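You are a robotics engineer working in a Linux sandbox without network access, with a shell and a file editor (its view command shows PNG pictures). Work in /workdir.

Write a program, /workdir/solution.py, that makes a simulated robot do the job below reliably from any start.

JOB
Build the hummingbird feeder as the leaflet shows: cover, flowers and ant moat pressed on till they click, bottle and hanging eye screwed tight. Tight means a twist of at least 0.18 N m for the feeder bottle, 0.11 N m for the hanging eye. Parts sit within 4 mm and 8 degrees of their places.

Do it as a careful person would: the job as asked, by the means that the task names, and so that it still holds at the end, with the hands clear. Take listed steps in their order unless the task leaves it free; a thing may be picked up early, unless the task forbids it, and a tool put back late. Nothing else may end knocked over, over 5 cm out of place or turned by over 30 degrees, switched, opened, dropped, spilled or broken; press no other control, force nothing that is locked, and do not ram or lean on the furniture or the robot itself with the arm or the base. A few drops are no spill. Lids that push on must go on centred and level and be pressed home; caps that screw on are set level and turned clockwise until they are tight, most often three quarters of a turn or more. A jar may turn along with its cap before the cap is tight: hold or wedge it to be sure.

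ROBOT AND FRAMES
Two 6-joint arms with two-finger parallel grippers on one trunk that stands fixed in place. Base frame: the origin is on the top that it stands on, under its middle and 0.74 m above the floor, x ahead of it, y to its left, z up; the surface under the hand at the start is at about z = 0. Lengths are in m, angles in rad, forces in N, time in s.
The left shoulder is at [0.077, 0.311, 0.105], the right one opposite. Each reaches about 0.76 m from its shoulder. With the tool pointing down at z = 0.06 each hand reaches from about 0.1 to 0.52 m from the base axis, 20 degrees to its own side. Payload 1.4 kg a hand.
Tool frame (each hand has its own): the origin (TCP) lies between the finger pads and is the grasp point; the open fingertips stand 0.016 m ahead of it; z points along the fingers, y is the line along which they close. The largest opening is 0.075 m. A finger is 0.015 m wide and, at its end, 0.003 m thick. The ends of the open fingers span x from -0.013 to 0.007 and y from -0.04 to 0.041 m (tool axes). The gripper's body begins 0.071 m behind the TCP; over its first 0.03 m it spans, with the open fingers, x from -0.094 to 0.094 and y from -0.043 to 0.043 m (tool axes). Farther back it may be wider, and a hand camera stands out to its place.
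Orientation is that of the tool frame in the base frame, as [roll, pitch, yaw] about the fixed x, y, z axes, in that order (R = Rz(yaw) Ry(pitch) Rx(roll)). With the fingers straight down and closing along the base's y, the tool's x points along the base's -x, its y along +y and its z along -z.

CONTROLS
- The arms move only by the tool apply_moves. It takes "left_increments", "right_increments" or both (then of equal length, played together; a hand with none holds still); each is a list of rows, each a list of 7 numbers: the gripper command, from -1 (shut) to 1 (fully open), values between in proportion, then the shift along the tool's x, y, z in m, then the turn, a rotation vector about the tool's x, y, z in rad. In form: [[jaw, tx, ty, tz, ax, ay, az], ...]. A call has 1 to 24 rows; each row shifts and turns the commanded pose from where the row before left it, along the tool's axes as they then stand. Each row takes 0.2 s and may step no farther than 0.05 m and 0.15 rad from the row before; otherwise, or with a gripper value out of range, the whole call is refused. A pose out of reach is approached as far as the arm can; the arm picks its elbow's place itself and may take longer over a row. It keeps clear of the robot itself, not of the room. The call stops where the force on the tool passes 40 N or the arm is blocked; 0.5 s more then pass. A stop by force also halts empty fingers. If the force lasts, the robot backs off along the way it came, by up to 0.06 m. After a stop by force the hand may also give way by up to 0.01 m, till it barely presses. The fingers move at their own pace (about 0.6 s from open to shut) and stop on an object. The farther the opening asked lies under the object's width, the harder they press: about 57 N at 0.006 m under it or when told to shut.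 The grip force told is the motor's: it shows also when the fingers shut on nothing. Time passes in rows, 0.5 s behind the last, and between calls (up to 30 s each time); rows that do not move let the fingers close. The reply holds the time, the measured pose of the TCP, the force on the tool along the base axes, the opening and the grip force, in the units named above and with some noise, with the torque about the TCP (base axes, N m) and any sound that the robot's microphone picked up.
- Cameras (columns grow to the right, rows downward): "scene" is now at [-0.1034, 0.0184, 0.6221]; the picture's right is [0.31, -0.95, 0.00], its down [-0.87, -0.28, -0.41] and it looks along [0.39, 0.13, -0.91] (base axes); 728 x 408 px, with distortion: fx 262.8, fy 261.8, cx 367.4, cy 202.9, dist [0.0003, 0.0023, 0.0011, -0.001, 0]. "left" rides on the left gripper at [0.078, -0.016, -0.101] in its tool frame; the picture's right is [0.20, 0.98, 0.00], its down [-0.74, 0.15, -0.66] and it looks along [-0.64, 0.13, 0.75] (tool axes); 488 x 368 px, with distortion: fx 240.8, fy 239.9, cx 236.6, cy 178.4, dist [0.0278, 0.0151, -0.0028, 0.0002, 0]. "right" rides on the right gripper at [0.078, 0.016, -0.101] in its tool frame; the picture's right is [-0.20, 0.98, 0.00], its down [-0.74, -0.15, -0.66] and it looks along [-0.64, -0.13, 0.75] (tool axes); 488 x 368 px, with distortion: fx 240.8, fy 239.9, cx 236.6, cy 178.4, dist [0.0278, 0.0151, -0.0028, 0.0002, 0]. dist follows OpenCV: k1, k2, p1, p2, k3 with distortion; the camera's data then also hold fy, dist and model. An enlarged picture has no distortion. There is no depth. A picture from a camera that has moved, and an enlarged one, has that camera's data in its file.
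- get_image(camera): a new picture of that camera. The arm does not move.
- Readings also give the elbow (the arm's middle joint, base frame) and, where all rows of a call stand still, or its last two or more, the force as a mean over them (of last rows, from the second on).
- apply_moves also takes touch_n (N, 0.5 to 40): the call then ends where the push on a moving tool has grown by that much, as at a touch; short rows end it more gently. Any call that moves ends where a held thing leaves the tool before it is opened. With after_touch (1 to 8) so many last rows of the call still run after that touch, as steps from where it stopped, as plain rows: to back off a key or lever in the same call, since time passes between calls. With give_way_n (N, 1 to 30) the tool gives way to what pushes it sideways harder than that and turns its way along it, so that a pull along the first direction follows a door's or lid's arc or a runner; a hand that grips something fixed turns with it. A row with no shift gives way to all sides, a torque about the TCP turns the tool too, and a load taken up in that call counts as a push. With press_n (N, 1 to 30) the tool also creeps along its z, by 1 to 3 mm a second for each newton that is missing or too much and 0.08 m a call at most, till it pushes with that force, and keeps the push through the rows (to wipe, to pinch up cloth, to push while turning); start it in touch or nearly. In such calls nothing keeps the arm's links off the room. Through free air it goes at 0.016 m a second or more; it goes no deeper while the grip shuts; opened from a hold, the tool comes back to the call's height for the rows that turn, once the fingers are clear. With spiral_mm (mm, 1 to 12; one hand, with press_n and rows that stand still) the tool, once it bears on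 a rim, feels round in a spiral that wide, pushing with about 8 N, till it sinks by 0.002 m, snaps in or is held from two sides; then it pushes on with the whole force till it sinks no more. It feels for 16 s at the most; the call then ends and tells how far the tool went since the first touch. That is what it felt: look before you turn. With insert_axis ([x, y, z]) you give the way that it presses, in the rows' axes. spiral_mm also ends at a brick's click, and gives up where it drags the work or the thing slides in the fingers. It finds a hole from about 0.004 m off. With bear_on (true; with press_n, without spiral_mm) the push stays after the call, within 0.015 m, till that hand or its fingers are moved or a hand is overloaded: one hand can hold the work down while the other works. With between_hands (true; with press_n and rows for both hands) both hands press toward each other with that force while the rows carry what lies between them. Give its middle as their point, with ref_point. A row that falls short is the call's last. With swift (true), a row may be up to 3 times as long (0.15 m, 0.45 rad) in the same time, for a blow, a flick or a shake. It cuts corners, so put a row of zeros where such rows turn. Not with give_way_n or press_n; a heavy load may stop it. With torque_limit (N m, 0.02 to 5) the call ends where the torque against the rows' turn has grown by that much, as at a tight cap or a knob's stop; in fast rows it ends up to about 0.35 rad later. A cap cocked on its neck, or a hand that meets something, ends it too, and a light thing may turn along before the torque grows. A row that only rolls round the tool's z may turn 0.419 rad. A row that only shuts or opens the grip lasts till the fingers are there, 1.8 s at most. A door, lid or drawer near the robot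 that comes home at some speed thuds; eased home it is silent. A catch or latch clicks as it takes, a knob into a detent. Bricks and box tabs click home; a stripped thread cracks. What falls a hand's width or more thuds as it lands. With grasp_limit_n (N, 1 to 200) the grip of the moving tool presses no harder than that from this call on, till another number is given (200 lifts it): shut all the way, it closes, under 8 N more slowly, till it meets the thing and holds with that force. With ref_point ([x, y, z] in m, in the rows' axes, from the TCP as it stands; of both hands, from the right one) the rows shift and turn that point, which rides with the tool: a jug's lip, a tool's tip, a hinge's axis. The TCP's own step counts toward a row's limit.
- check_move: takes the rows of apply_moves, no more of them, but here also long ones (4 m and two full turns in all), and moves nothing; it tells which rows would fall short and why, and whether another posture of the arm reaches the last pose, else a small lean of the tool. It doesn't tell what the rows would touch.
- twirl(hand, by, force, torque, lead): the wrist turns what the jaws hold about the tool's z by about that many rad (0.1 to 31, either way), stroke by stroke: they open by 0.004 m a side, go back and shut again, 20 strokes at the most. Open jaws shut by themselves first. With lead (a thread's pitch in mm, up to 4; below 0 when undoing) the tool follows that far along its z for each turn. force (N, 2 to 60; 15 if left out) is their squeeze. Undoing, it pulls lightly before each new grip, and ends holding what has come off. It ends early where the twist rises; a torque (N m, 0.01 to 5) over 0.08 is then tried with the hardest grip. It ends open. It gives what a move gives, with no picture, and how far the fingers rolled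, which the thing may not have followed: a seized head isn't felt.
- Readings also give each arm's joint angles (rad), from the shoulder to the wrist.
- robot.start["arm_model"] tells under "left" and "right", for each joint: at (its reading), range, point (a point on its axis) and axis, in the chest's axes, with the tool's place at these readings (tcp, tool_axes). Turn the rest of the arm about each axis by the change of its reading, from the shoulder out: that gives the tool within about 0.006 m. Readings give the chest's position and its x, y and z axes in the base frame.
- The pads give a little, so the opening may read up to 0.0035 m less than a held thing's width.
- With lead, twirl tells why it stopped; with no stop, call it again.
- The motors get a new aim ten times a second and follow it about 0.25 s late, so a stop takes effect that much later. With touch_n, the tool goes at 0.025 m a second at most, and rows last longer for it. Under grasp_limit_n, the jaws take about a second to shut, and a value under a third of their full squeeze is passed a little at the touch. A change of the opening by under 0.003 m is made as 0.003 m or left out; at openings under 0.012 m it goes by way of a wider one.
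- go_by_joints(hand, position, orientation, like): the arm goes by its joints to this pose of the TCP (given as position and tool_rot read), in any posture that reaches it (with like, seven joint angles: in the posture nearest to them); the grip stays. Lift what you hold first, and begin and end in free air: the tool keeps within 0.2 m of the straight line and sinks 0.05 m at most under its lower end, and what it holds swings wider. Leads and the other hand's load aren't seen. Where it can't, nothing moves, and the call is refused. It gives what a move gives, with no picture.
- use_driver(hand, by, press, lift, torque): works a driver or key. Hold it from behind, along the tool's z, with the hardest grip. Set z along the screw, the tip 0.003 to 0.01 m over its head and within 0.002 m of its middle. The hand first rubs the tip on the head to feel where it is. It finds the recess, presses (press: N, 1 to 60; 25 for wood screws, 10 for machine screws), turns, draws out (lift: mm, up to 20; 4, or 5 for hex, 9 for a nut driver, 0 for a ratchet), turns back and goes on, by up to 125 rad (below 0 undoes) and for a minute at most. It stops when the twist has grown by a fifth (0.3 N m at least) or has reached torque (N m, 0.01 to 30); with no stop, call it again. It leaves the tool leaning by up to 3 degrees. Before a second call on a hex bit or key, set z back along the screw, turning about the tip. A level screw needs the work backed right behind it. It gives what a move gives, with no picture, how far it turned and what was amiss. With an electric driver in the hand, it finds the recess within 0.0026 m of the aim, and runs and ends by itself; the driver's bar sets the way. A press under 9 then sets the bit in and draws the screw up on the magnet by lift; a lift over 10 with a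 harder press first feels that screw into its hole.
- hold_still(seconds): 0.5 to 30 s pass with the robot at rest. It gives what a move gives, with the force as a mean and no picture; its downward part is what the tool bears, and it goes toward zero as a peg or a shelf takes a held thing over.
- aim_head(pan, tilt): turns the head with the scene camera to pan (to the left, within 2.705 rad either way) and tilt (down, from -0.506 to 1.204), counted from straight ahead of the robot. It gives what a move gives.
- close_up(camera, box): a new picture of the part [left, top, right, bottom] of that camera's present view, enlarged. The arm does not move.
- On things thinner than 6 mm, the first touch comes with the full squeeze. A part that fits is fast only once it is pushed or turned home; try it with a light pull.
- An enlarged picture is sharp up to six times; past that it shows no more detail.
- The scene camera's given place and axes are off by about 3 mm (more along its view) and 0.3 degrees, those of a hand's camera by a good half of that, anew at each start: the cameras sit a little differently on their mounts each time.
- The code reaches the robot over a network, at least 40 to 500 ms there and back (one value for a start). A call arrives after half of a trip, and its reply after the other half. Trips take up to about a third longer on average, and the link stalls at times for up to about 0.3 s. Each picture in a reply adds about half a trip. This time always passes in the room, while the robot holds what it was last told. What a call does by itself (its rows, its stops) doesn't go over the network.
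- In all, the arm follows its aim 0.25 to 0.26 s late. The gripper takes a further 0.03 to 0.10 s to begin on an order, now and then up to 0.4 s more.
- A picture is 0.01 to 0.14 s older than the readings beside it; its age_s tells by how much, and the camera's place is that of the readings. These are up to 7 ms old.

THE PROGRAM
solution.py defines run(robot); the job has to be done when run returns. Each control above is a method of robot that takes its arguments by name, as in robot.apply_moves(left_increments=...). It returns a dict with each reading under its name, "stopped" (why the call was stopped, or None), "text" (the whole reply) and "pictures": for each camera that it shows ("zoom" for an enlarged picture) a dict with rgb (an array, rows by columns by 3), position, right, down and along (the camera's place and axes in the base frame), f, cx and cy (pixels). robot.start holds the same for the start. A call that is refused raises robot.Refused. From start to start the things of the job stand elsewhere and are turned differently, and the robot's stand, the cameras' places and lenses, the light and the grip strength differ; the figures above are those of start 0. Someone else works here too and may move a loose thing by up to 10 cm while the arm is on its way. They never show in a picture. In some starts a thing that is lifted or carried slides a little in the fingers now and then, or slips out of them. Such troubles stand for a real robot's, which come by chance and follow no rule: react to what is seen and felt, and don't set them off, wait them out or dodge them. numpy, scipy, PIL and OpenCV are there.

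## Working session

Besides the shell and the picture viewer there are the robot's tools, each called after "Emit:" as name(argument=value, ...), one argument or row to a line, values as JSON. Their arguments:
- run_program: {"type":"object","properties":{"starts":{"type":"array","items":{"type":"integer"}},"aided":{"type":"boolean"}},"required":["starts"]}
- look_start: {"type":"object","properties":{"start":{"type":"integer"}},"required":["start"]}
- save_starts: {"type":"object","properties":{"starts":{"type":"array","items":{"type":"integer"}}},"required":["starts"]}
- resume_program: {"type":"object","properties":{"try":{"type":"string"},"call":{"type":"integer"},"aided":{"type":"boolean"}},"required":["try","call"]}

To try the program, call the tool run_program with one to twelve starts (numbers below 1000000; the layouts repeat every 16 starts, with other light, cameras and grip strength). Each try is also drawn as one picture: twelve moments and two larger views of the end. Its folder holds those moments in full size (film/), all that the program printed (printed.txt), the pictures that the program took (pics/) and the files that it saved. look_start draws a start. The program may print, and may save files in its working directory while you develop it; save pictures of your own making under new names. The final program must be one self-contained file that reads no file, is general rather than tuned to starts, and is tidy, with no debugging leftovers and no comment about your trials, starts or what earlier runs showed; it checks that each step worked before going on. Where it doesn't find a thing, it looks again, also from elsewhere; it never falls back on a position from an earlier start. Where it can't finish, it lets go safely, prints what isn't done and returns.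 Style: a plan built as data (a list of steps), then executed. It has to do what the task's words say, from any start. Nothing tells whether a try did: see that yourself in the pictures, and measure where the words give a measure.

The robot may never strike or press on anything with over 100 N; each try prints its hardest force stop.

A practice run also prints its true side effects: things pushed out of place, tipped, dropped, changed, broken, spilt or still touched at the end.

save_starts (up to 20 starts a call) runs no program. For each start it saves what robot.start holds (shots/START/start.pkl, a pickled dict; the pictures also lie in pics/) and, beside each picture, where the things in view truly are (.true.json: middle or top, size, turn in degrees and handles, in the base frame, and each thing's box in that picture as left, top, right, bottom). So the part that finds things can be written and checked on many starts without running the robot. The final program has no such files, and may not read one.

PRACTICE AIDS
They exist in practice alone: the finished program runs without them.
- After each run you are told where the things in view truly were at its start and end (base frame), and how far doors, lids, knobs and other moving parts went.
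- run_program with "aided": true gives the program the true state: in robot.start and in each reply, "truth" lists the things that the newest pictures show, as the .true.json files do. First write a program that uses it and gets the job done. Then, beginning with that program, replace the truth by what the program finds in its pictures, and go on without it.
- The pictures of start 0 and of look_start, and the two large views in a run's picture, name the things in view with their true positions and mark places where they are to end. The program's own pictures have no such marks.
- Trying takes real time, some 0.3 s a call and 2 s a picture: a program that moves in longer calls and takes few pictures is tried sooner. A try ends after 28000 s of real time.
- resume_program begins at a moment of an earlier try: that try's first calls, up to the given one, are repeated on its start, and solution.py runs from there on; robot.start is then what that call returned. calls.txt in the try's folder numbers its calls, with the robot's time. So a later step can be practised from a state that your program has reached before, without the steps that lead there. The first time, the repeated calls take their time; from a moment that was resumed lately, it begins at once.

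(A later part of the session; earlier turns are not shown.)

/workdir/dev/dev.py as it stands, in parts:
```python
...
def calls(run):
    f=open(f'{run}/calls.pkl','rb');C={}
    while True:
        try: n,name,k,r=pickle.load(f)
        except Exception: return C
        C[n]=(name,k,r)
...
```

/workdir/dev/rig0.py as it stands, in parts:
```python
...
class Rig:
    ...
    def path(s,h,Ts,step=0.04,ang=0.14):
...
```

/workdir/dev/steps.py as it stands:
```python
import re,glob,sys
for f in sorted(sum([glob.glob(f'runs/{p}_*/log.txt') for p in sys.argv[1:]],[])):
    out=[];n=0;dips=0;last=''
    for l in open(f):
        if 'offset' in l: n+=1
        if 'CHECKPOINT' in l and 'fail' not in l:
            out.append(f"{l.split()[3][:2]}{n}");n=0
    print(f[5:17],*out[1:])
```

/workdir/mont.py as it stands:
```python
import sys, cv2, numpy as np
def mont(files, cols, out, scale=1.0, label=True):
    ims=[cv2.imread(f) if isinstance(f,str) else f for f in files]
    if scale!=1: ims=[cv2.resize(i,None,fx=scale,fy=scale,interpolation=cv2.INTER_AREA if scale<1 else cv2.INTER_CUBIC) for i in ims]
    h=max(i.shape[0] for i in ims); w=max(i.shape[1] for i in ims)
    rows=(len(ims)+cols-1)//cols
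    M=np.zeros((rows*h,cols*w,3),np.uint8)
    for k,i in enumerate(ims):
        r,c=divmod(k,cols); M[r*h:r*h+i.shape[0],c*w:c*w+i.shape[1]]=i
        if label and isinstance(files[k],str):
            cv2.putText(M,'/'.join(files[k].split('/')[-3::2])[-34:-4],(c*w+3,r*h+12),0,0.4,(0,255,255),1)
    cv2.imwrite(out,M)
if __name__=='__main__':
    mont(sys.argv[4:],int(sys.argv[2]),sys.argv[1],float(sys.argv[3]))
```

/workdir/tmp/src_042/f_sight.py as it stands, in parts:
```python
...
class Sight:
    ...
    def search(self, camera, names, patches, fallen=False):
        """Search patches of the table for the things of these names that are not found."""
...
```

Emit:
run_program(
  starts=[87,92,95,88,94,81],
)

```text
start 87: the simulator could not run this start; take another

start 92: the program ran to its end; ended at 1600 s after 1085 calls; force stops 0; side effects: none; picture: runs/042_start92/film.png
truly, at the start (base frame, m): float valve middle [0.118, 0.009, 0.009], turned -56.0 degrees; perch middle [0.336, 0.007, 0.005], turned -137.0 degrees; perch middle [0.364, -0.073, 0.005], turned -162.0 degrees; perch middle [0.412, -0.162, 0.005], turned -158.0 degrees; perch middle [0.323, -0.28, 0.005], turned -168.0 degrees; sealing ring middle [0.399, 0.315, 0.023], turned -92.0 degrees; feeder cover middle [0.222, -0.136, 0.014], turned -76.0 degrees; flower port middle [0.33, 0.46, 0.016], turned -92.0 degrees; flower port middle [0.327, 0.405, 0.016], turned -92.0 degrees; flower port middle [0.325, 0.35, 0.016], turned -92.0 degrees; flower port middle [0.323, 0.295, 0.016], turned -92.0 degrees; feeder bottle middle [0.403, 0.43, 0.059], turned -92.0 degrees; ant moat middle [0.237, -0.289, 0.017], turned -89.0 degrees; hanging eye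 middle [0.401, 0.375, 0.026], turned -92.0 degrees; parts board middle [0.372, 0.383, 0.011], turned -92.0 degrees; feeder dish middle [0.288, 0.15, 0.02], turned -90.0 degrees
truly, at the end (base frame, m): perch middle [0.367, 0.15, 0.023], turned 0.0 degrees; perch middle [0.209, 0.151, 0.023], turned 180.0 degrees; perch middle [0.288, 0.229, 0.023], turned 90.0 degrees; perch middle [0.288, 0.071, 0.023], turned -90.0 degrees; sealing ring middle [0.287, 0.151, 0.04], turned -60.0 degrees; feeder cover middle [0.288, 0.15, 0.042], turned 1.0 degrees; flower port middle [0.258, 0.179, 0.04], turned 106.0 degrees; flower port middle [0.259, 0.12, 0.04], turned -164.0 degrees; flower port middle [0.318, 0.121, 0.04], turned -74.0 degrees; flower port middle [0.317, 0.18, 0.04], turned 16.0 degrees; feeder bottle middle [0.288, 0.15, 0.097], turned 69.0 degrees; ant moat middle [0.288, 0.15, 0.157], turned 34.0 degrees; hanging eye middle [0.288, 0.15, 0.186], turned 135.0 degrees
The feeder is built.

start 95: the program ran to its end; ended at 1469 s after 1147 calls; force stops 0; side effects: none; picture: runs/042_start95/film.png
truly, at the start (base frame, m): float valve middle [0.194, 0.198, 0.009], turned -113.0 degrees; perch middle [0.334, 0.039, 0.005], turned 142.0 degrees; perch middle [0.243, 0.095, 0.005], turned 130.0 degrees; perch middle [0.187, -0.105, 0.005], turned 144.0 degrees; perch middle [0.233, -0.192, 0.005], turned 107.0 degrees; sealing ring middle [0.528, 0.358, 0.023], turned -130.0 degrees; feeder cover middle [0.161, 0.023, 0.014], turned -135.0 degrees; flower port middle [0.561, 0.516, 0.016], turned -130.0 degrees; flower port middle [0.526, 0.473, 0.016], turned -130.0 degrees; flower port middle [0.491, 0.431, 0.016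], turned -130.0 degrees; flower port middle [0.455, 0.389, 0.016], turned -130.0 degrees; feeder bottle middle [0.601, 0.446, 0.059], turned -130.0 degrees; ant moat middle [0.083, -0.084, 0.017], turned -96.0 degrees; hanging eye middle [0.566, 0.404, 0.026], turned -130.0 degrees; feeder dish middle [0.38, 0.185, 0.02], turned -135.0 degrees; parts board middle [0.548, 0.429, 0.011], turned -130.0 degrees
truly, at the end (base frame, m): perch middle [0.325, 0.241, 0.023], turned 135.0 degrees; perch middle [0.436, 0.241, 0.023], turned 45.0 degrees; perch middle [0.436, 0.129, 0.023], turned -45.0 degrees; perch middle [0.324, 0.129, 0.023], turned -135.0 degrees; sealing ring middle [0.381, 0.185, 0.04], turned 169.0 degrees; feeder cover middle [0.38, 0.185, 0.042], turned -44.0 degrees; flower port middle [0.381, 0.143, 0.04], turned 121.0 degrees; flower port middle [0.422, 0.186, 0.04], turned -89.0 degrees; flower port middle [0.338, 0.184, 0.04], turned 151.0 degrees; flower port middle [0.379, 0.227, 0.04], turned 121.0 degrees; feeder bottle middle [0.38, 0.185, 0.097], turned 98.0 degrees; ant moat middle [0.38, 0.185, 0.157], turned 29.0 degrees; hanging eye middle [0.38, 0.185, 0.186], turned 176.0 degrees; leaflet middle [0.514, -0.002, 0.133], turned -132.0 degrees
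The feeder is built.

start 88: the program ran to its end; ended at 1777 s after 1115 calls; force stops 0; side effects: none; picture: runs/042_start88/film.png
truly, at the start (base frame, m): float valve middle [0.221, -0.026, 0.009], turned -87.0 degrees; perch middle [0.321, 0.001, 0.005], turned -140.0 degrees; perch middle [0.393, -0.029, 0.005], turned -171.0 degrees; perch middle [0.381, -0.122, 0.005], turned 178.0 degrees; perch middle [0.444, -0.252, 0.005], turned 158.0 degrees; sealing ring middle [0.389, 0.385, 0.023], turned -80.0 degrees; feeder cover middle [0.236, -0.153, 0.014], turned -104.0 degrees; flower port middle [0.292, 0.512, 0.016], turned -80.0 degrees; flower port middle [0.301, 0.458, 0.016], turned -80.0 degrees; flower port middle [0.31, 0.403, 0.016], turned -80.0 degrees; flower port middle [0.319, 0.349, 0.016], turned -80.0 degrees; feeder bottle middle [0.37, 0.497, 0.059], turned -80.0 degrees; ant moat middle [0.248, -0.283, 0.017], turned -92.0 degrees; hanging eye middle [0.379, 0.443, 0.026], turned -80.0 degrees; parts board middle [0.348, 0.446, 0.011], turned -80.0 degrees; feeder dish middle [0.288, 0.15, 0.02], turned -90.0 degrees
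truly, at the end (base frame, m): perch middle [0.367, 0.15, 0.023], turned 0.0 degrees; perch middle [0.287, 0.071, 0.023], turned -90.0 degrees; perch middle [0.209, 0.15, 0.023], turned 180.0 degrees; perch middle [0.288, 0.229, 0.023], turned 90.0 degrees; feeder cover middle [0.288, 0.15, 0.042], turned -89.0 degrees; flower port middle [0.258, 0.179, 0.04], turned 106.0 degrees; flower port middle [0.259, 0.12, 0.04], turned 16.0 degrees; flower port middle [0.318, 0.121, 0.04], turned -74.0 degrees; flower port middle [0.317, 0.18, 0.04], turned 16.0 degrees; feeder bottle middle [0.288, 0.15, 0.097], turned 69.0 degrees; ant moat middle [0.288, 0.15, 0.157], turned 27.0 degrees; hanging eye middle [0.288, 0.15, 0.186], turned 140.0 degrees
The feeder is built.

start 94: the program ran to its end; ended at 1415 s after 1039 calls; force stops 0; side effects: none; picture: runs/042_start94/film.png
truly, at the start (base frame, m): float valve middle [0.097, 0.092, 0.009], turned -97.0 degrees; perch middle [0.292, 0.004, 0.005], turned 149.0 degrees; perch middle [0.283, -0.094, 0.005], turned 153.0 degrees; perch middle [0.377, -0.171, 0.005], turned -153.0 degrees; perch middle [0.45, -0.233, 0.005], turned 152.0 degrees; sealing ring middle [0.298, 0.342, 0.023], turned -68.0 degrees; feeder cover middle [0.142, -0.132, 0.014], turned -100.0 degrees; flower port middle [0.176, 0.446, 0.016], turned -68.0 degrees; flower port middle [0.217, 0.344, 0.016], turned -68.0 degrees; flower port middle [0.237, 0.293, 0.016], turned -68.0 degrees; ant moat middle [0.287, -0.314, 0.017], turned -112.0 degrees; hanging eye middle [0.276, 0.398, 0.026], turned -68.0 degrees; feeder dish middle [0.288, 0.15, 0.02], turned -90.0 degrees; parts board middle [0.245, 0.394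, 0.011], turned -68.0 degrees; leaflet middle [0.521, 0.115, 0.133], turned -88.0 degrees
truly, at the end (base frame, m): perch middle [0.288, 0.229, 0.023], turned 90.0 degrees; perch middle [0.367, 0.149, 0.023], turned 0.0 degrees; perch middle [0.288, 0.071, 0.023], turned -90.0 degrees; perch middle [0.209, 0.15, 0.023], turned 180.0 degrees; feeder cover middle [0.288, 0.15, 0.042], turned 1.0 degrees; flower port middle [0.318, 0.121, 0.04], turned 106.0 degrees; flower port middle [0.259, 0.12, 0.04], turned -164.0 degrees; flower port middle [0.258, 0.179, 0.04], turned -74.0 degrees; flower port middle [0.317, 0.18, 0.04], turned -44.0 degrees; feeder bottle middle [0.288, 0.15, 0.097], turned 85.0 degrees; ant moat middle [0.288, 0.15, 0.157], turned 14.0 degrees; hanging eye middle [0.288, 0.15, 0.186], turned 143.0 degrees; parts board middle [0.245, 0.394, 0.011], turned -68.0 degrees
The feeder is built.

start 81: the program ran to its end; ended at 1421 s after 1110 calls; force stops 0; side effects: none; picture: runs/042_start81/film.png
truly, at the start (base frame, m): float valve middle [0.146, 0.224, 0.009], turned -91.0 degrees; perch middle [0.218, 0.104, 0.005], turned -164.0 degrees; perch middle [0.296, -0.05, 0.005], turned 167.0 degrees; perch middle [0.433, 0.039, 0.005], turned 149.0 degrees; perch middle [0.332, -0.174, 0.005], turned 170.0 degrees; feeder cover middle [0.152, -0.047, 0.014], turned -66.0 degrees; flower port middle [0.225, 0.605, 0.016], turned -91.0 degrees; flower port middle [0.224, 0.55, 0.016], turned -91.0 degrees; flower port middle [0.223, 0.495, 0.016], turned -91.0 degrees; feeder bottle middle [0.3, 0.576, 0.059], turned -91.0 degrees; ant moat middle [0.184, -0.195, 0.017], turned -102.0 degrees; leaflet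 middle [0.543, 0.352, 0.133], turned -93.0 degrees; feeder dish middle [0.288, 0.25, 0.02], turned -90.0 degrees; parts board middle [0.269, 0.529, 0.011], turned -91.0 degrees
truly, at the end (base frame, m): perch middle [0.367, 0.249, 0.023], turned 0.0 degrees; perch middle [0.21, 0.25, 0.023], turned 180.0 degrees; perch middle [0.289, 0.329, 0.023], turned 90.0 degrees; perch middle [0.289, 0.171, 0.023], turned -90.0 degrees; feeder cover middle [0.288, 0.25, 0.042], turned 2.0 degrees; flower port middle [0.319, 0.221, 0.04], turned 107.0 degrees; flower port middle [0.26, 0.219, 0.04], turned -163.0 degrees; flower port middle [0.317, 0.28, 0.04], turned -164.0 degrees; flower port middle [0.258, 0.278, 0.04], turned 167.0 degrees; feeder bottle middle [0.288, 0.25, 0.097], turned 79.0 degrees; ant moat middle [0.288, 0.25, 0.157], turned -59.0 degrees; hanging eye middle [0.288, 0.25, 0.186], turned 162.0 degrees; parts board middle [0.269, 0.53, 0.011], turned -92.0 degrees
The feeder is built.
```

```bash
cd /workdir; for r in runs/042_start*; do echo $r; grep -h "leaflet\|tamp\| off ring\| off bottle\| off eye\| off moat\| off cover\|FAILURE" $r/log.txt 2>/dev/null| cut -c1-170; done; python3 dev/steps.py 042; ls runs/042_start92
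```

```text
runs/042_start81
  17    5.2 leaflet 0.75 [-86.5 3.1 50.0 37.2 0.0 0.0 100.0 -26.5 -3.5 -99.9 0.0 15.8 3.5 99.9 0.0 -57.8]
  50   25.6 leaflet 0.83 [-86.5 3.1 50.0 37.7 0.0 0.0 100.0 -26.5 -3.6 -99.9 0.0 16.6 3.6 99.9 0.0 -58.6]
 426  525.6 off cover [0.5 0.5 0.3] [-1.4 0.7 -0.2] 1
 596  741.1 off ring [-0.1 0.6 0.8] [-3.0 -1.1 0.0] 5
 742  950.9 off bottle [-0.1 0.1 0.5] [0.1 0.1 0.0] 5
 786 1007.4 off moat [0.1 -0.1 0.2] [0.2 -0.0 0.0] 6
1105 1403.8 off eye [0.3 0.0 0.0] [-0.0 -0.4 -0.0] 6
runs/042_start88
  17    5.6 leaflet 0.89 [-86.6 2.8 50.0 38.8 0.0 0.0 100.0 -26.5 -3.2 -99.9 0.0 -13.3 3.2 99.9 0.0 -28.7]
  55   32.1 leaflet 0.89 [-86.6 2.8 50.0 38.8 0.0 0.0 100.0 -26.5 -3.2 -99.9 0.0 -13.3 3.2 99.9 0.0 -28.7]
 341  555.2 off cover [-0.0 0.1 -0.1] [0.1 0.1 0.2] 1
 519  842.6 off ring [-1.4 0.9 1.1] [-2.0 -4.0 0.0] 5
 683 1121.5 off bottle [0.0 0.0 0.6] [0.0 0.0 -0.0] 5
 756 1234.7 off moat [0.1 -0.1 0.2] [0.3 -0.1 -0.0] 6
1110 1756.2 off eye [-0.1 -0.1 0.3] [-0.3 0.1 -0.0] 6
runs/042_start92
  17    5.4 leaflet 0.69 [-86.6 0.4 50.0 41.1 0.0 0.0 100.0 -26.5 -0.5 -100.0 0.0 -6.6 0.5 100.0 0.0 -35.4]
  56   30.1 leaflet 0.91 [-86.6 0.3 50.0 42.7 0.0 0.0 100.0 -26.5 -0.3 -100.0 0.0 -6.5 0.3 100.0 0.0 -35.5]
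 371  546.1 off cover [0.5 -0.0 -0.2] [0.7 0.7 -0.4] 1
 544  799.4 off ring [1.5 1.5 0.8] [-3.3 3.2 0.0] 5
 723 1071.3 off bottle [-0.2 -0.1 -0.0] [0.0 0.0 0.0] 5
 760 1132.5 off moat [0.1 -0.4 0.2] [0.1 -0.0 -0.0] 6
1080 1580.7 off eye [0.0 -0.1 0.3] [-0.1 -0.1 -0.0] 6
runs/042_start94
  17    5.3 leaflet 0.82 [-86.6 -2.4 50.0 37.1 0.0 0.0 100.0 -26.5 2.7 -100.0 0.0 -11.4 -2.7 100.0 0.0 -30.6]
  56   29.2 leaflet 0.91 [-86.6 -2.6 50.0 37.1 0.0 0.0 100.0 -26.5 3.0 -100.0 0.0 -11.4 -3.0 100.0 0.0 -30.6]
 322  428.7 off cover [0.3 0.1 -0.3] [-0.3 -0.3 -0.0] 1
 512  675.3 off ring [0.4 -0.0 -1.1] [1.0 3.4 0.0] 5
 664  902.2 off bottle [0.0 0.1 0.0] [-0.0 0.2 -0.0] 5
 705  970.6 off moat [0.0 -0.1 0.3] [0.0 -0.1 0.0] 6
1034 1396.0 off eye [-0.1 -0.1 0.4] [-0.2 -0.1 -0.0] 6
runs/042_start95
  17    5.3 leaflet 0.80 [-63.2 59.2 50.0 24.2 0.0 0.0 100.0 -26.5 -68.4 -73.0 0.0 13.5 68.4 73.0 0.0 -55.5]
  51   25.6 leaflet 0.83 [-65.3 56.9 50.0 25.6 0.0 0.0 100.0 -26.5 -65.7 -75.4 0.0 12.7 65.7 75.4 0.0 -54.7]
 423  494.9 off cover [0.1 0.3 0.0] [0.1 0.2 -0.0] 1
 593  711.7 off ring [1.2 0.2 1.1] [0.6 2.8 -0.0] 5
 759  968.9 off bottle [-0.1 -0.0 0.4] [0.4 0.2 -0.0] 5
 788 1012.9 off moat [-0.1 -0.3 0.2] [0.2 0.0 -0.0] 6
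1142 1449.4 off eye [-0.0 -0.2 0.3] [-0.3 0.1 -0.0] 6
042_start81/ va6 pe5 pe9 pe6 pe6 co5 fl5 fl5 fl4 fl5 ri3 bo10 mo6 ey22
042_start88/ va5 pe5 pe6 pe6 pe6 co5 fl5 fl8 fl4 fl4 ri3 bo11 mo12 ey20
042_start92/ va6 pe6 pe6 pe6 pe6 co5 fl4 fl4 fl5 fl5 ri3 bo11 mo5 ey21
042_start94/ va5 pe5 pe6 pe10 pe6 co4 fl5 fl5 fl9 fl5 ri3 bo9 mo5 ey21
042_start95/ va8 pe6 pe9 pe19 pe6 co5 fl5 fl5 fl5 fl5 ri3 bo12 mo4 ey26
calls.pkl
calls.txt
cp_bottle0.pkl
cp_cal.pkl
cp_cover0.pkl
cp_eye0.pkl
cp_flower0.pkl
cp_flower1.pkl
cp_flower2.pkl
cp_flower3.pkl
cp_moat0.pkl
cp_perch0.pkl
cp_perch1.pkl
cp_perch2.pkl
cp_perch3.pkl
cp_ring0.pkl
cp_valve0.pkl
film
film.png
fits
log.txt
pics
printed.txt
solution.py
```

View /workdir/runs/042_start95/film.png

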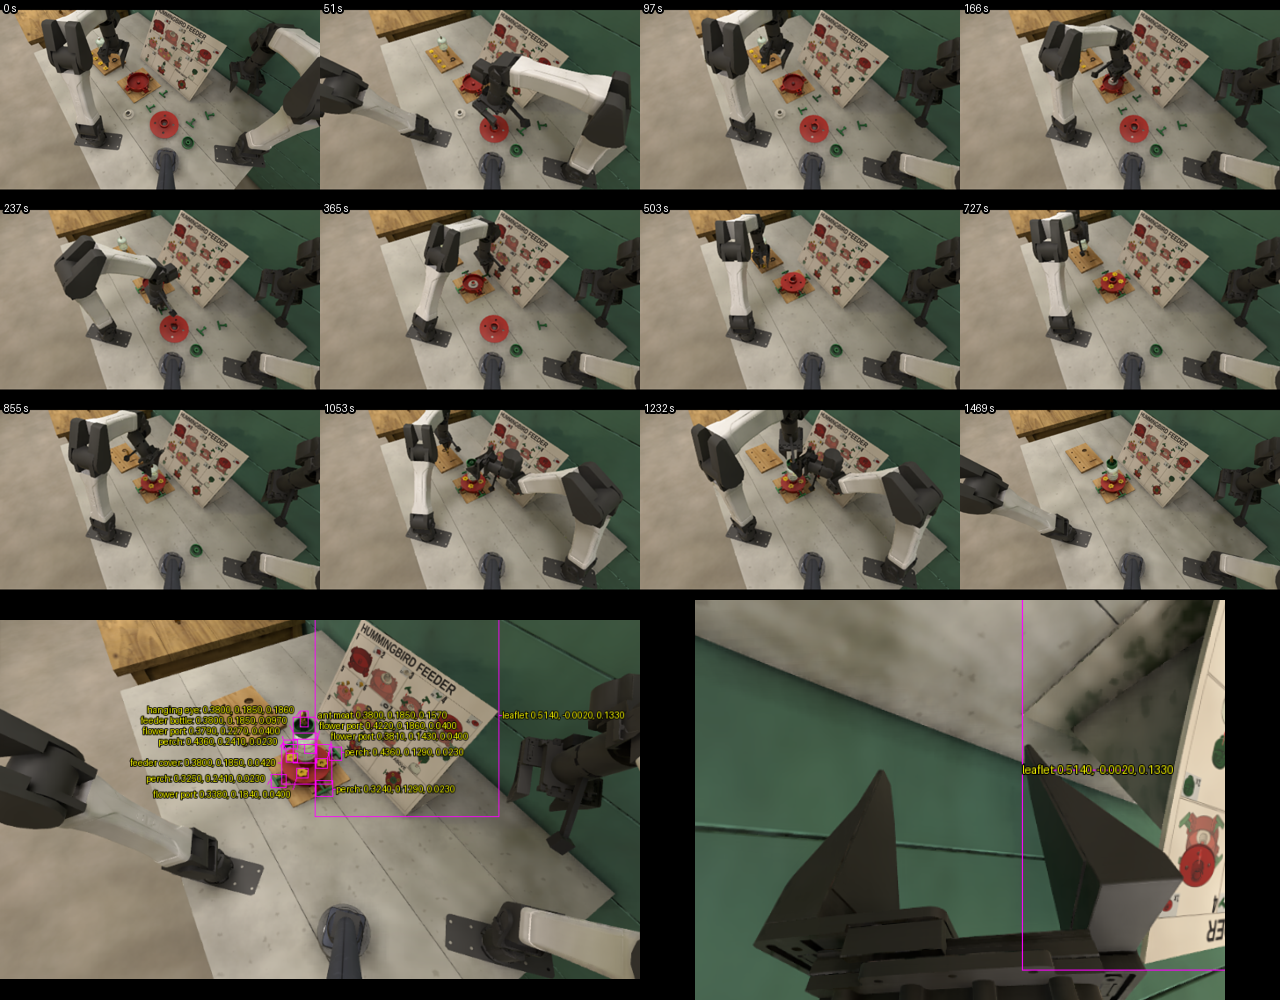

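```bash
cd /workdir && cat > tmp/tw.py <<'E'
import sys,glob,re;sys.path.insert(0,'/workdir/dev')
from dev import *
for r in sorted(glob.glob(f'runs/{sys.argv[1]}_start*')):
    if not os.path.exists(r+'/log.txt'): continue
    L=open(r+'/log.txt').read().split('\n');seq=[];out=[]
    for l in L:
        m=re.search(r'turned (\S+) \[(\S+) (\S+) (\S+)\] \[.*?\] \[(\S+) (\S+) (\S+)\] (\S+)',l)
        if m: seq.append((float(m[1]),float(m[4]),float(m[8])))
        if ' stroke ' in l: seq=[]
        if ' off bottle' in l or ' off eye' in l:
            print(r[5:],l.split()[3],' '.join(f'{a/1000:.2f}:{b:.0f}'+(f'/{c*100:.0f}' if 'eye' in l else '') for a,b,c in seq[-10:]))
    C=calls(r);print('   heard',[(n,c[2].get('heard')) for n,c in C.items() if c[2].get('heard')])
E
python3 tmp/tw.py 042
```

```text
042_start81 bottle 3.21:8 3.26:13 3.31:12 3.36:4 3.41:7 3.46:8 3.51:9 3.56:7 3.60:33 3.63:65
042_start81 eye 0.45:17/0 0.50:19/-1 0.55:19/-4 0.59:22/-7 0.64:22/-3 0.69:27/-10 0.73:29/-11 0.78:25/-14 0.83:51/-32 0.86:78/-52
   heard [(418, 'snap'), (457, 'snap'), (496, 'snap'), (525, 'snap'), (561, 'snap'), (780, 'snap')]
042_start88 bottle 3.44:14 3.49:6 3.54:18 3.58:13 3.63:6 3.67:14 3.72:18 3.76:14 3.81:42 3.83:48
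042_start88 eye 0.41:14/1 0.45:16/-1 0.50:18/-3 0.55:22/-4 0.59:26/-10 0.64:22/-11 0.67:25/-9 0.71:29/-14 0.76:26/-14 0.80:54/-32
   heard [(332, 'snap'), (376, 'snap'), (417, 'snap'), (446, 'snap'), (477, 'snap'), (750, 'snap')]
042_start92 bottle 0.48:15 0.53:14 0.58:13 0.63:16 0.67:15 0.72:22 0.77:14 0.82:18 0.86:37 0.90:52
042_start92 eye 0.49:19/-2 0.53:21/0 0.58:22/-10 0.62:19/-3 0.66:28/-9 0.70:27/-12 0.75:25/-15 0.79:27/-15 0.83:53/-35 0.85:81/-54
   heard [(363, 'snap'), (399, 'snap'), (427, 'snap'), (459, 'snap'), (492, 'snap'), (754, 'snap')]
042_start94 bottle 3.36:11 3.40:13 3.43:7 3.48:17 3.51:14 3.55:24 3.59:19 3.63:35 3.67:30 3.71:51
042_start94 eye 0.30:16/-2 0.35:16/0 0.39:17/-3 0.44:23/-5 0.47:26/-11 0.52:21/-5 0.56:24/-9 0.60:28/-5 0.64:27/-12 0.69:57/-37
   heard [(314, 'snap'), (352, 'snap'), (384, 'snap'), (438, 'snap'), (474, 'snap'), (699, 'snap')]
042_start95 bottle 0.82:15 0.86:12 0.91:11 0.96:15 1.01:15 1.05:12 1.10:14 1.15:13 1.20:20 1.25:64
042_start95 eye 0.00:16/-8 0.04:21/-8 0.08:29/-2 0.12:25/-4 0.17:25/-9 0.22:25/-4 0.26:28/-7 0.31:54/-34
   heard [(414, 'snap'), (454, 'snap'), (493, 'snap'), (523, 'snap'), (557, 'snap'), (783, 'snap')]
```

```bash
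cd /workdir && ls runs | tr '\n' ' '; echo; grep -H FAILURE runs/03[3-5]_start*/log.txt | cut -c6-140
```

```text
002_start0 003_start0 004_start0 005_start0 006_start12 006_start5 007_start12 008_start0 009_start0 009_start1 009_start15 010_start0 010_start15 011_start0 012_start0 013_start0 014_start0 015_start0 016_start0 017_start0 018_start0 019_start0 020_start0 021_start0 022_start0 023_start0 024_start0 025_start0 026_start0 027_start0 028_start0 029_start0 030_start1 030_start15 030_start2 030_start3 030_start4 030_start5 031_start10 031_start11 031_start25 031_start6 031_start7 031_start8 032_start0 033_start34 033_start35 033_start36 033_start37 033_start38 033_start39 033_start41 033_start42 033_start43 033_start44 033_start45 033_start46 034_start48 034_start49 034_start50 034_start51 034_start52 034_start53 034_start54 034_start55 034_start56 034_start57 034_start58 034_start59 035_start51 035_start55 035_start56 035_start57 035_start58 035_start60 035_start61 035_start62 035_start63 035_start77 035_start78 035_start79 036_start48 036_start49 036_start50 036_start51 036_start52 036_start53 036_start54 036_start55 037_start56 037_start57 037_start58 037_start59 037_start60 037_start61 037_start62 037_start63 038_start55 039_start55 040_start55 041_start60 042_start81 042_start88 042_start92 042_start94 042_start95 
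033_start34/log.txt: 115  240.6 FAILURE the left arm was stopped on its way
033_start34/log.txt: 147  306.1 FAILURE the left arm was stopped on its way
033_start35/log.txt: 150  251.4 FAILURE the left arm was stopped on its way
033_start35/log.txt: 178  285.1 FAILURE the left arm was stopped on its way
033_start35/log.txt: 220  341.4 FAILURE the fingers did not close on the flower
033_start35/log.txt: 233  357.5 FAILURE the flower is not where it was
033_start35/log.txt: 308  424.9 FAILURE the fingers did not close on the flower
033_start35/log.txt: 314  429.9 FAILURE neither hand can bring the flower to its place
033_start35/log.txt: 320  436.2 FAILURE neither hand can bring the flower to its place
033_start36/log.txt: 151  261.6 FAILURE the left arm was stopped on its way
033_start36/log.txt: 174  291.8 FAILURE the flower does not lie as it did
033_start36/log.txt: 220  356.7 FAILURE the fingers did not close on the flower
033_start36/log.txt: 232  373.2 FAILURE the flower does not lie as it did
033_start36/log.txt: 251  407.8 FAILURE the left arm was stopped on its way
033_start36/log.txt: 344  520.7 FAILURE the flower did not click
033_start36/log.txt: 351  524.9 FAILURE the left arm was stopped on its way
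033_start37/log.txt: 103  221.6 FAILURE the cover is not where it was
033_start37/log.txt: 190  377.3 FAILURE the left arm was stopped on its way
033_start37/log.txt: 205  393.2 FAILURE the ring does not lie as it did
033_start37/log.txt: 218  415.6 FAILURE the ring is not where it was
033_start37/log.txt: 264  478.0 FAILURE the ring does not lie as it did
033_start37/log.txt: 276  504.9 FAILURE the ring does not lie as it did
033_start37/log.txt: 287  523.8 FAILURE the ring is not where it was
033_start38/log.txt: 169  301.7 FAILURE the left arm was stopped on its way
033_start39/log.txt:  99  224.6 FAILURE the left arm was stopped on its way
033_start39/log.txt: 124  278.8 FAILURE the right arm was stopped on its way
033_start39/log.txt: 189  406.9 FAILURE the left arm was stopped on its way
033_start41/log.txt: 150  273.3 FAILURE the left arm was stopped on its way
033_start41/log.txt: 217  360.6 FAILURE the flower did not click
033_start41/log.txt: 224  366.8 FAILURE the left arm was stopped on its way
033_start41/log.txt: 229  370.9 FAILURE the left arm was stopped on its way
033_start42/log.txt: 162  271.9 FAILURE the left arm was stopped on its way
033_start42/log.txt: 178  285.0 FAILURE the bottle is not where it was
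033_start42/log.txt: 290  477.2 FAILURE the left arm was stopped on its way
033_start42/log.txt: 299  500.8 FAILURE the right arm was stopped on its way
033_start42/log.txt: 311  532.2 FAILURE the left arm was stopped on its way
033_start42/log.txt: 320  548.4 FAILURE the left arm was stopped on its way
033_start42/log.txt: 326  559.3 FAILURE the left arm was stopped on its way
033_start43/log.txt: 145  289.8 FAILURE the left arm was stopped on its way
033_start43/log.txt: 169  324.7 FAILURE the left arm was stopped on its way
033_start43/log.txt: 238  415.9 FAILURE the ring does not lie as it did
033_start43/log.txt: 261  466.0 FAILURE the ring does not lie as it did
033_start43/log.txt: 274  489.0 FAILURE the ring is not where it was
033_start43/log.txt: 384  631.5 FAILURE the ring does not lie as it did
033_start43/log.txt: 413  695.3 FAILURE the ring does not lie as it did
033_start44/log.txt: 110  227.5 FAILURE the right arm was stopped on its way
033_start44/log.txt: 147  303.7 FAILURE the left arm was stopped on its way
033_start44/log.txt: 202  396.1 FAILURE the perch is not where it was
033_start45/log.txt: 107  190.0 FAILURE the right arm was stopped on its way
033_start45/log.txt: 289  459.9 FAILURE the right arm was stopped on its way
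033_start45/log.txt: 380  663.5 FAILURE the right arm was stopped on its way
033_start45/log.txt: 389  667.0 FAILURE there is no room to set the moat down
033_start45/log.txt: 395  675.7 FAILURE the right hand cannot bring the moat to its place
033_start45/log.txt: 401  678.5 FAILURE there is no room to set the moat down
033_start45/log.txt: 407  681.8 FAILURE the right hand cannot bring the moat to its place
033_start46/log.txt: 346  619.1 FAILURE the left arm was stopped on its way
035_start55/log.txt: 112  163.9 FAILURE the left arm was stopped on its way
035_start55/log.txt: 590  775.0 FAILURE the ring is not where it was
035_start55/log.txt: 697  876.3 FAILURE the ring does not lie as it did
035_start55/log.txt: 704  883.9 FAILURE neither hand can bring the ring to its place
035_start55/log.txt: 709  889.3 FAILURE neither hand can bring the ring to its place
035_start55/log.txt: 714  894.6 FAILURE neither hand can bring the ring to its place
035_start55/log.txt: 719  899.7 FAILURE neither hand can bring the ring to its place
035_start55/log.txt: 724  905.3 FAILURE neither hand can bring the ring to its place
035_start55/log.txt: 729  910.4 FAILURE neither hand can bring the ring to its place
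035_start60/log.txt: 572  833.0 FAILURE the ring does not sit in its place
035_start60/log.txt: 583  845.5 FAILURE the ring does not lie as it did
035_start60/log.txt: 597  866.1 FAILURE the fingers did not close on the ring
035_start60/log.txt: 613  892.2 FAILURE the ring is not where it was
035_start60/log.txt: 669 1010.0 FAILURE neither hand can bring the ring to its place
035_start60/log.txt: 674 1023.7 FAILURE neither hand can bring the ring to its place
035_start60/log.txt: 678 1035.9 FAILURE neither hand can bring the ring to its place
035_start60/log.txt: 682 1047.7 FAILURE neither hand can bring the ring to its place
035_start63/log.txt: 267  402.9 FAILURE the right hand cannot bring the perch to its place
035_start63/log.txt: 275  410.3 FAILURE the right hand cannot bring the perch to its place
035_start63/log.txt: 622  860.1 FAILURE the flower did not enter its seat
035_start63/log.txt: 742  985.4 FAILURE the flower did not enter its seat
035_start63/log.txt: 812 1091.1 FAILURE the left arm was stopped on its way
035_start79/log.txt: 585  717.9 FAILURE the flower did not enter its seat
035_start79/log.txt: 696  812.9 FAILURE the flower did not enter its seat
035_start79/log.txt: 775  924.1 FAILURE the left arm was stopped on its way
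035_start79/log.txt:1102 1394.9 FAILURE the fingers did not close on the moat
035_start79/log.txt:1153 1468.5 FAILURE the fingers did not close on the moat
035_start79/log.txt:1195 1534.5 FAILURE the moat is not where it was
035_start79/log.txt:1214 1558.4 FAILURE the moat is not where it was
035_start79/log.txt:1281 1665.1 FAILURE the left hand cannot bring the eye to its place
035_start79/log.txt:1321 1715.5 FAILURE the left hand cannot bring the eye to its place
```

```bash
cd /workdir && grep -n "CHECKPOINT\|CARRY" runs/042_start95/log.txt | cut -c1-100; cat dev/lg.sh
```

```text
123:  98  145.6 CHECKPOINT cal call 98
124:  98  145.6 CARRY valve 1.00 left 0.10 False
206: 141  193.7 CHECKPOINT valve0 call 141
207: 141  193.7 CARRY perch 1.17 left 0.00 False
263: 172  229.6 CHECKPOINT perch3 call 172
264: 172  229.6 CARRY perch 1.25 left 0.10 False
353: 220  279.9 CHECKPOINT perch2 call 220
354: 220  279.9 CARRY perch 1.60 left 0.10 False
540: 317  378.2 CHECKPOINT perch1 call 317
541: 317  378.2 CARRY perch 2.23 right 0.30 False
612: 355  426.8 CHECKPOINT perch0 call 355
613: 355  426.8 CARRY cover 1.40 left 0.10 False
720: 423  494.9 CHECKPOINT cover0 call 423
721: 423  494.9 CARRY flower 2.26 left 0.00 False
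790: 460  541.6 CHECKPOINT flower3 call 460
791: 460  541.6 CARRY flower 2.38 left 0.10 False
863: 498  589.0 CHECKPOINT flower2 call 498
864: 498  589.0 CARRY flower 3.08 left 0.40 False
922: 529  629.4 CHECKPOINT flower1 call 529
923: 529  629.4 CARRY flower 4.23 left 0.40 False
985: 562  672.9 CHECKPOINT flower0 call 562
986: 562  672.9 CARRY ring 1.98 left 0.20 False
1045: 593  711.7 CHECKPOINT ring0 call 593
1046: 593  711.7 CARRY bottle 3.19 left 0.70 False
1323: 759  968.9 CHECKPOINT bottle0 call 759
1324: 759  968.9 CARRY moat 2.14 left 0.30 False
1377: 788 1012.9 CHECKPOINT moat0 call 788
1378: 788 1012.9 CARRY eye 2.47 left 0.40 False
2002:1142 1449.4 CHECKPOINT eye0 call 1142
#!/bin/bash
# lg.sh run from to [extra filter]
awk -v a=$2 -v b=$3 '$1>=a && $1<=b' /workdir/runs/$1/log.txt | grep -v -E "follow|trim|route|CHECKPOINT|stops so far: [0-9]+, the hardest at [0-9]+ N$|${4:- at (left|right) \[}" | sed -E 's/^ *([0-9]+) +[0-9.]+ /\1 /; s/ strain.*//' | cut -c1-${W:-150}
```

```bash
cd /workdir && W=130 bash dev/lg.sh 042_start95 236 317 'look|align' | cut -c1-110
```

```text
237 ..  at left [358.6 3.6 74.9] F [-3.9 4.2 -1.9] M [-8.0 4.0 -7.0] w 5.90
238 ..  at left [453.1 124.6 59.4] F [-2.5 1.4 -1.3] M [-5.0 1.0 -9.0] w 5.90
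240   offset [-2.2 -0.9 24.1] [-0.1 0.8 -0.0]
241 ..  at left [456.1 123.9 49.5] F [6.2 -2.0 0.7] M [4.0 5.0 -1.0] w 5.90
243   offset [0.4 -0.0 13.4] [0.0 0.0 0.0]
244 ..  at left [455.9 123.1 50.2] F [-0.3 1.2 -1.3] M [0.0 -1.0 0.0] w 5.90
245 ..  at left [456.0 123.7 50.2] F [0.6 -0.3 -0.8] M [0.0 2.0 7.0] w 5.90
247   offset [0.3 0.1 14.4] [0.1 -0.1 -0.3]
248 ..  at left [455.0 123.3 46.5] F [-5.3 1.8 -1.2] M [1.0 -3.0 -3.0] w 5.90
250   offset [-0.2 -0.3 11.2] [-0.0 0.5 -0.3]
251 ..  at left [456.0 122.8 52.5] F [3.1 -1.6 -0.1] M [3.0 -3.0 0.0] w 5.90
253   offset [0.7 -0.8 16.6] [-0.3 0.1 -0.2]
254 ..  at left [455.0 121.9 51.8] F [-0.7 -0.4 -0.1] M [-7.0 1.0 -7.0] w 5.90
255 ..  at left [456.0 123.5 51.4] F [-1.4 -0.9 -0.9] M [-5.0 6.0 3.0] w 5.90
257   offset [0.2 0.0 16.1] [0.0 0.3 -0.2]
258 ..  at left [455.5 124.0 46.6] F [-2.3 1.0 -0.1] M [-1.0 -1.0 2.0] w 5.90
260   offset [-0.5 -0.1 11.4] [-0.2 0.9 -0.2]
261 ..  at left [456.2 123.1 50.8] F [4.9 -1.8 -0.3] M [2.0 2.0 -8.0] w 5.90
263   offset [0.9 0.1 14.9] [0.1 -0.3 -0.1]
264 ..  at left [456.4 123.2 50.6] F [0.1 0.1 -0.7] M [-2.0 0.0 -4.0] w 5.90
265 ..  at left [455.8 123.1 51.3] F [2.0 -0.8 0.2] M [2.0 -1.0 0.0] w 5.90
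266 ..  at left [455.6 122.9 51.3] F [0.0 0.4 -1.1] M [-5.0 5.0 2.0] w 5.90
267 ..  at left [456.2 124.4 51.0] F [-2.1 0.7 -1.3] M [-2.0 1.0 -1.0] w 5.90
268 ..  at left [456.7 124.8 51.4] F [3.5 -1.4 0.5] M [2.0 1.0 7.0] w 5.90
269 ..  at left [456.1 123.9 51.3] F [0.0 0.1 0.3] M [-1.0 -3.0 3.0] w 5.90
270 ..  at left [455.9 123.6 51.8] F [0.9 -0.8 0.1] M [2.0 -1.0 -3.0] w 5.90
272   offset [0.4 0.7 15.9] [0.4 -0.2 -0.2]
273 ..  at left [455.6 123.2 47.3] F [-2.9 1.0 -0.1] M [3.0 1.0 1.0] w 5.90
275   offset [-0.1 0.2 11.9] [0.1 0.3 -0.3]
276 ..  at left [457.2 124.1 57.0] F [-0.2 -0.4 -0.9] M [2.0 -4.0 -4.0] w 5.90
278   offset [1.3 0.9 20.7] [0.3 -0.6 0.1]
279 ..  at left [456.6 122.6 57.1] F [-3.0 1.5 -0.3] M [0.0 -5.0 -2.0] w 5.90
280 ..  at left [455.7 123.5 51.0] F [-2.3 0.2 0.0] M [-3.0 1.0 -4.0] w 5.90
282   offset [0.3 -0.2 15.2] [-0.0 0.1 -0.0]
283 ..  at left [455.5 123.8 46.4] F [-1.0 0.9 0.7] M [-3.0 0.0 -2.0] w 5.90
285   offset [-0.3 -0.2 11.3] [-0.2 0.6 -0.1]
286 ..  at left [455.4 124.0 52.3] F [5.9 -1.9 0.3] M [3.0 -1.0 -3.0] w 5.90
288   offset [-0.4 -0.2 16.5] [-0.1 0.2 0.1]
289 ..  at left [455.0 124.3 52.0] F [-3.3 0.8 -0.9] M [3.0 -1.0 -1.0] w 5.90
290 ..  at left [456.4 123.2 51.7] F [0.0 -0.1 -0.7] M [0.0 2.0 -1.0] w 5.90
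291 ..  at left [456.4 122.9 51.8] F [-0.6 1.2 -0.9] M [2.0 1.0 5.0] w 5.90
292 ..  at left [455.9 122.9 51.7] F [-1.4 0.8 -1.1] M [2.0 1.0 1.0] w 5.90
293 ..  at left [455.8 122.1 52.0] F [-0.7 0.4 -0.5] M [0.0 1.0 1.0] w 5.90
294 ..  at left [455.9 122.5 52.0] F [-2.1 0.7 -0.8] M [-1.0 2.0 1.0] w 5.90
295 ..  at left [456.1 122.6 52.0] F [-2.0 0.9 -1.2] M [-1.0 2.0 2.0] w 5.90
296 ..  at left [456.3 123.6 52.1] F [-1.2 0.5 -0.6] M [1.0 3.0 -3.0] w 5.90
298   offset [0.5 1.1 16.3] [0.3 -0.0 -0.4]
299 ..  at left [456.5 123.7 52.2] F [-0.9 0.9 -1.1] M [0.0 -1.0 -1.0] w 5.90
300 ..  at left [456.3 124.8 51.8] F [-1.5 0.0 -0.5] M [-1.0 1.0 -4.0] w 5.90
301 ..  at left [456.1 124.4 51.9] F [-2.6 0.9 -1.0] M [2.0 -3.0 0.0] w 5.90
302 ..  at left [456.0 123.5 52.3] F [-1.9 2.2 -1.6] M [1.0 0.0 -3.0] w 5.90
304   offset [0.4 0.3 16.6] [0.1 0.0 0.1]
305 ..  at left [455.6 123.5 41.3] F [-2.4 1.3 -1.0] M [-1.0 1.0 -2.0] w 5.90
307   offset [-0.1 -0.3 6.4] [-0.5 1.2 0.2]
308 ..  at left [455.3 123.9 35.7] F [2.9 -0.8 0.3] M [6.0 7.0 3.0] w 5.90
310   offset [-0.3 -0.2 0.1] [0.1 -0.1 0.1]
312   offset [-0.3 -0.2 0.1] [0.1 -0.1 0.1]
313 ..  at left [455.1 123.6 36.0] F [1.0 -0.4 0.5] M [4.0 2.0 -3.0] w 5.90
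314 ..  at left [454.9 123.4 36.2] F [1.1 -0.2 0.1] M [-1.0 8.0 3.0] w 23.00
315 ..  at left [455.7 123.4 56.7] F [3.6 -0.8 -2.2] M [2.0 0.0 0.0] w 23.00
317 off perch [-0.2 -0.6 1.8] [-1.0 3.3 -0.3] 0
317 CARRY perch 2.23 right 0.30 False
```

```bash
cd /workdir && python3 mont.py tmp/a.png 3 0.6 runs/042_start92/fits/0544_ring.jpg runs/042_start88/fits/0519_ring.jpg runs/042_start95/fits/0593_ring.jpg runs/042_start94/fits/0512_ring.jpg runs/042_start81/fits/0596_ring.jpg; grep -h -B3 " off ring" runs/042_start*/log.txt | cut -c1-140; grep -h " off ring" runs/03[45]_start*/log.txt | cut -c1-100
```

```text
 593  741.1 ..  follow left [-1.7 -1.8 -0.1 0.3 0.1 0.2] s [0.3 -1.0 -1.0 1.0 0.0 0.2] cB [-7.3 5.2 6.3 -16.4 -0.9 -4.7 6.5 12.5 18.6 12.7 1
 594  741.1 .look left cover sup 0.89 649 sur 2 d [0.4 0.2 0.2] [0.0 -0.0 -0.0] at [-0.6 0.5 22.7] 0.14
 596  741.1 .look left ring sup 0.73 145 sur 3 d [-0.2 0.3 -1.3] [-3.0 0.6 1.1] at [-0.1 0.6 11.0] 3.18
 596  741.1 off ring [-0.1 0.6 0.8] [-3.0 -1.1 0.0] 5
--
 516  842.6 .look left cover sup 0.92 675 sur 6 d [0.8 0.2 0.4] [0.1 0.0 0.0] at [-0.2 0.1 22.4] 0.23
 518  842.6 .look left ring sup 0.35 209 sur 0 d [-6.8 -2.9 2.7] [-0.6 -2.0 -3.3] at [3.9 1.0 18.2] 28.60
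 519  842.6 .look left ring sup 0.82 183 sur 22 d [-3.1 -5.0 5.4] [-20.2 -15.2 -18.0] at [0.5 1.6 11.3] 4.27
 519  842.6 off ring [-1.4 0.9 1.1] [-2.0 -4.0 0.0] 5
--
 541  799.4 .look left cover sup 0.90 697 sur 0 d [-0.0 -0.1 -0.1] [0.1 -0.0 -0.0] at [-0.1 0.6 22.3] 0.05
 543  799.4 .look left ring sup 0.35 163 sur 0 d [7.7 -5.4 5.6] [-6.7 -1.4 -7.9] at [-2.8 2.8 18.2] 28.69
 544  799.4 .look left ring sup 0.82 181 sur 27 d [3.6 -5.4 5.0] [-21.0 5.5 28.8] at [0.6 2.1 11.0] 4.64
 544  799.4 off ring [1.5 1.5 0.8] [-3.3 3.2 0.0] 5
--
 509  675.3 ..  follow left [-0.5 1.9 0.0 -2.1 0.0 0.3] s [0.7 -1.0 -1.0 1.0 -0.4 0.5] cB [3.7 -3.5 1.4 -3.9 0.7 1.4 10.2 18.2 16.1 10.7 14.
 510  675.3 .look left cover sup 0.91 701 sur 0 d [-0.0 0.2 -0.2] [0.1 -0.0 -0.0] at [-0.5 -0.1 22.3] 0.14
 512  675.3 .look left ring sup 0.77 186 sur 3 d [-0.1 -1.1 0.3] [-3.6 -0.2 -0.1] at [0.4 -0.0 9.1] 3.43
 512  675.3 off ring [0.4 -0.0 -1.1] [1.0 3.4 0.0] 5
--
 590  711.7 ..  follow left [0.2 0.3 -3.1 7.3 -1.1 -2.2] s [0.3 -1.0 -1.0 1.0 0.1 0.7] cB [-3.1 -3.7 -5.3 -0.5 3.3 2.3 6.5 21.5 15.5 11.5 14
 591  711.7 .look left cover sup 0.91 644 sur 4 d [-0.7 -0.0 -0.2] [0.0 0.0 0.0] at [-0.3 0.1 22.3] 0.06
 593  711.7 .look left ring sup 0.79 159 sur 10 d [0.3 0.4 -2.5] [-2.2 -1.2 -1.5] at [1.2 0.2 11.3] 2.88
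 593  711.7 off ring [1.2 0.2 1.1] [0.6 2.8 -0.0] 5
 554  728.0 off ring [0.0 0.9 -0.1] [-3.9 0.5 -0.0] 5
 525  661.3 off ring [0.4 1.0 0.1] [-4.7 1.0 -0.0] 5
 618  816.1 off ring [-1.3 0.3 0.2] [-2.3 -3.4 0.0] 5
 520  840.7 off ring [0.2 0.7 -1.1] [-3.6 1.7 0.0] 5
 572  833.0 off ring [-3.6 -2.2 6.3] [16.4 11.2 -0.0] 5
 546  672.9 off ring [0.3 1.0 -0.6] [-3.7 2.0 -0.0] 5
 550  735.2 off ring [-0.2 0.4 -0.0] [0.1 0.5 -0.0] 5
 845 1132.4 off ring [0.4 0.8 1.1] [-2.4 1.0 -0.0] 5
 557  750.2 off ring [0.7 -0.1 -0.1] [-2.7 1.9 -0.0] 5
 461  623.5 off ring [0.9 -0.6 -0.7] [1.5 3.0 0.0] 5
 826  982.3 off ring [0.3 -0.1 0.3] [-2.2 3.1 0.0] 5
```

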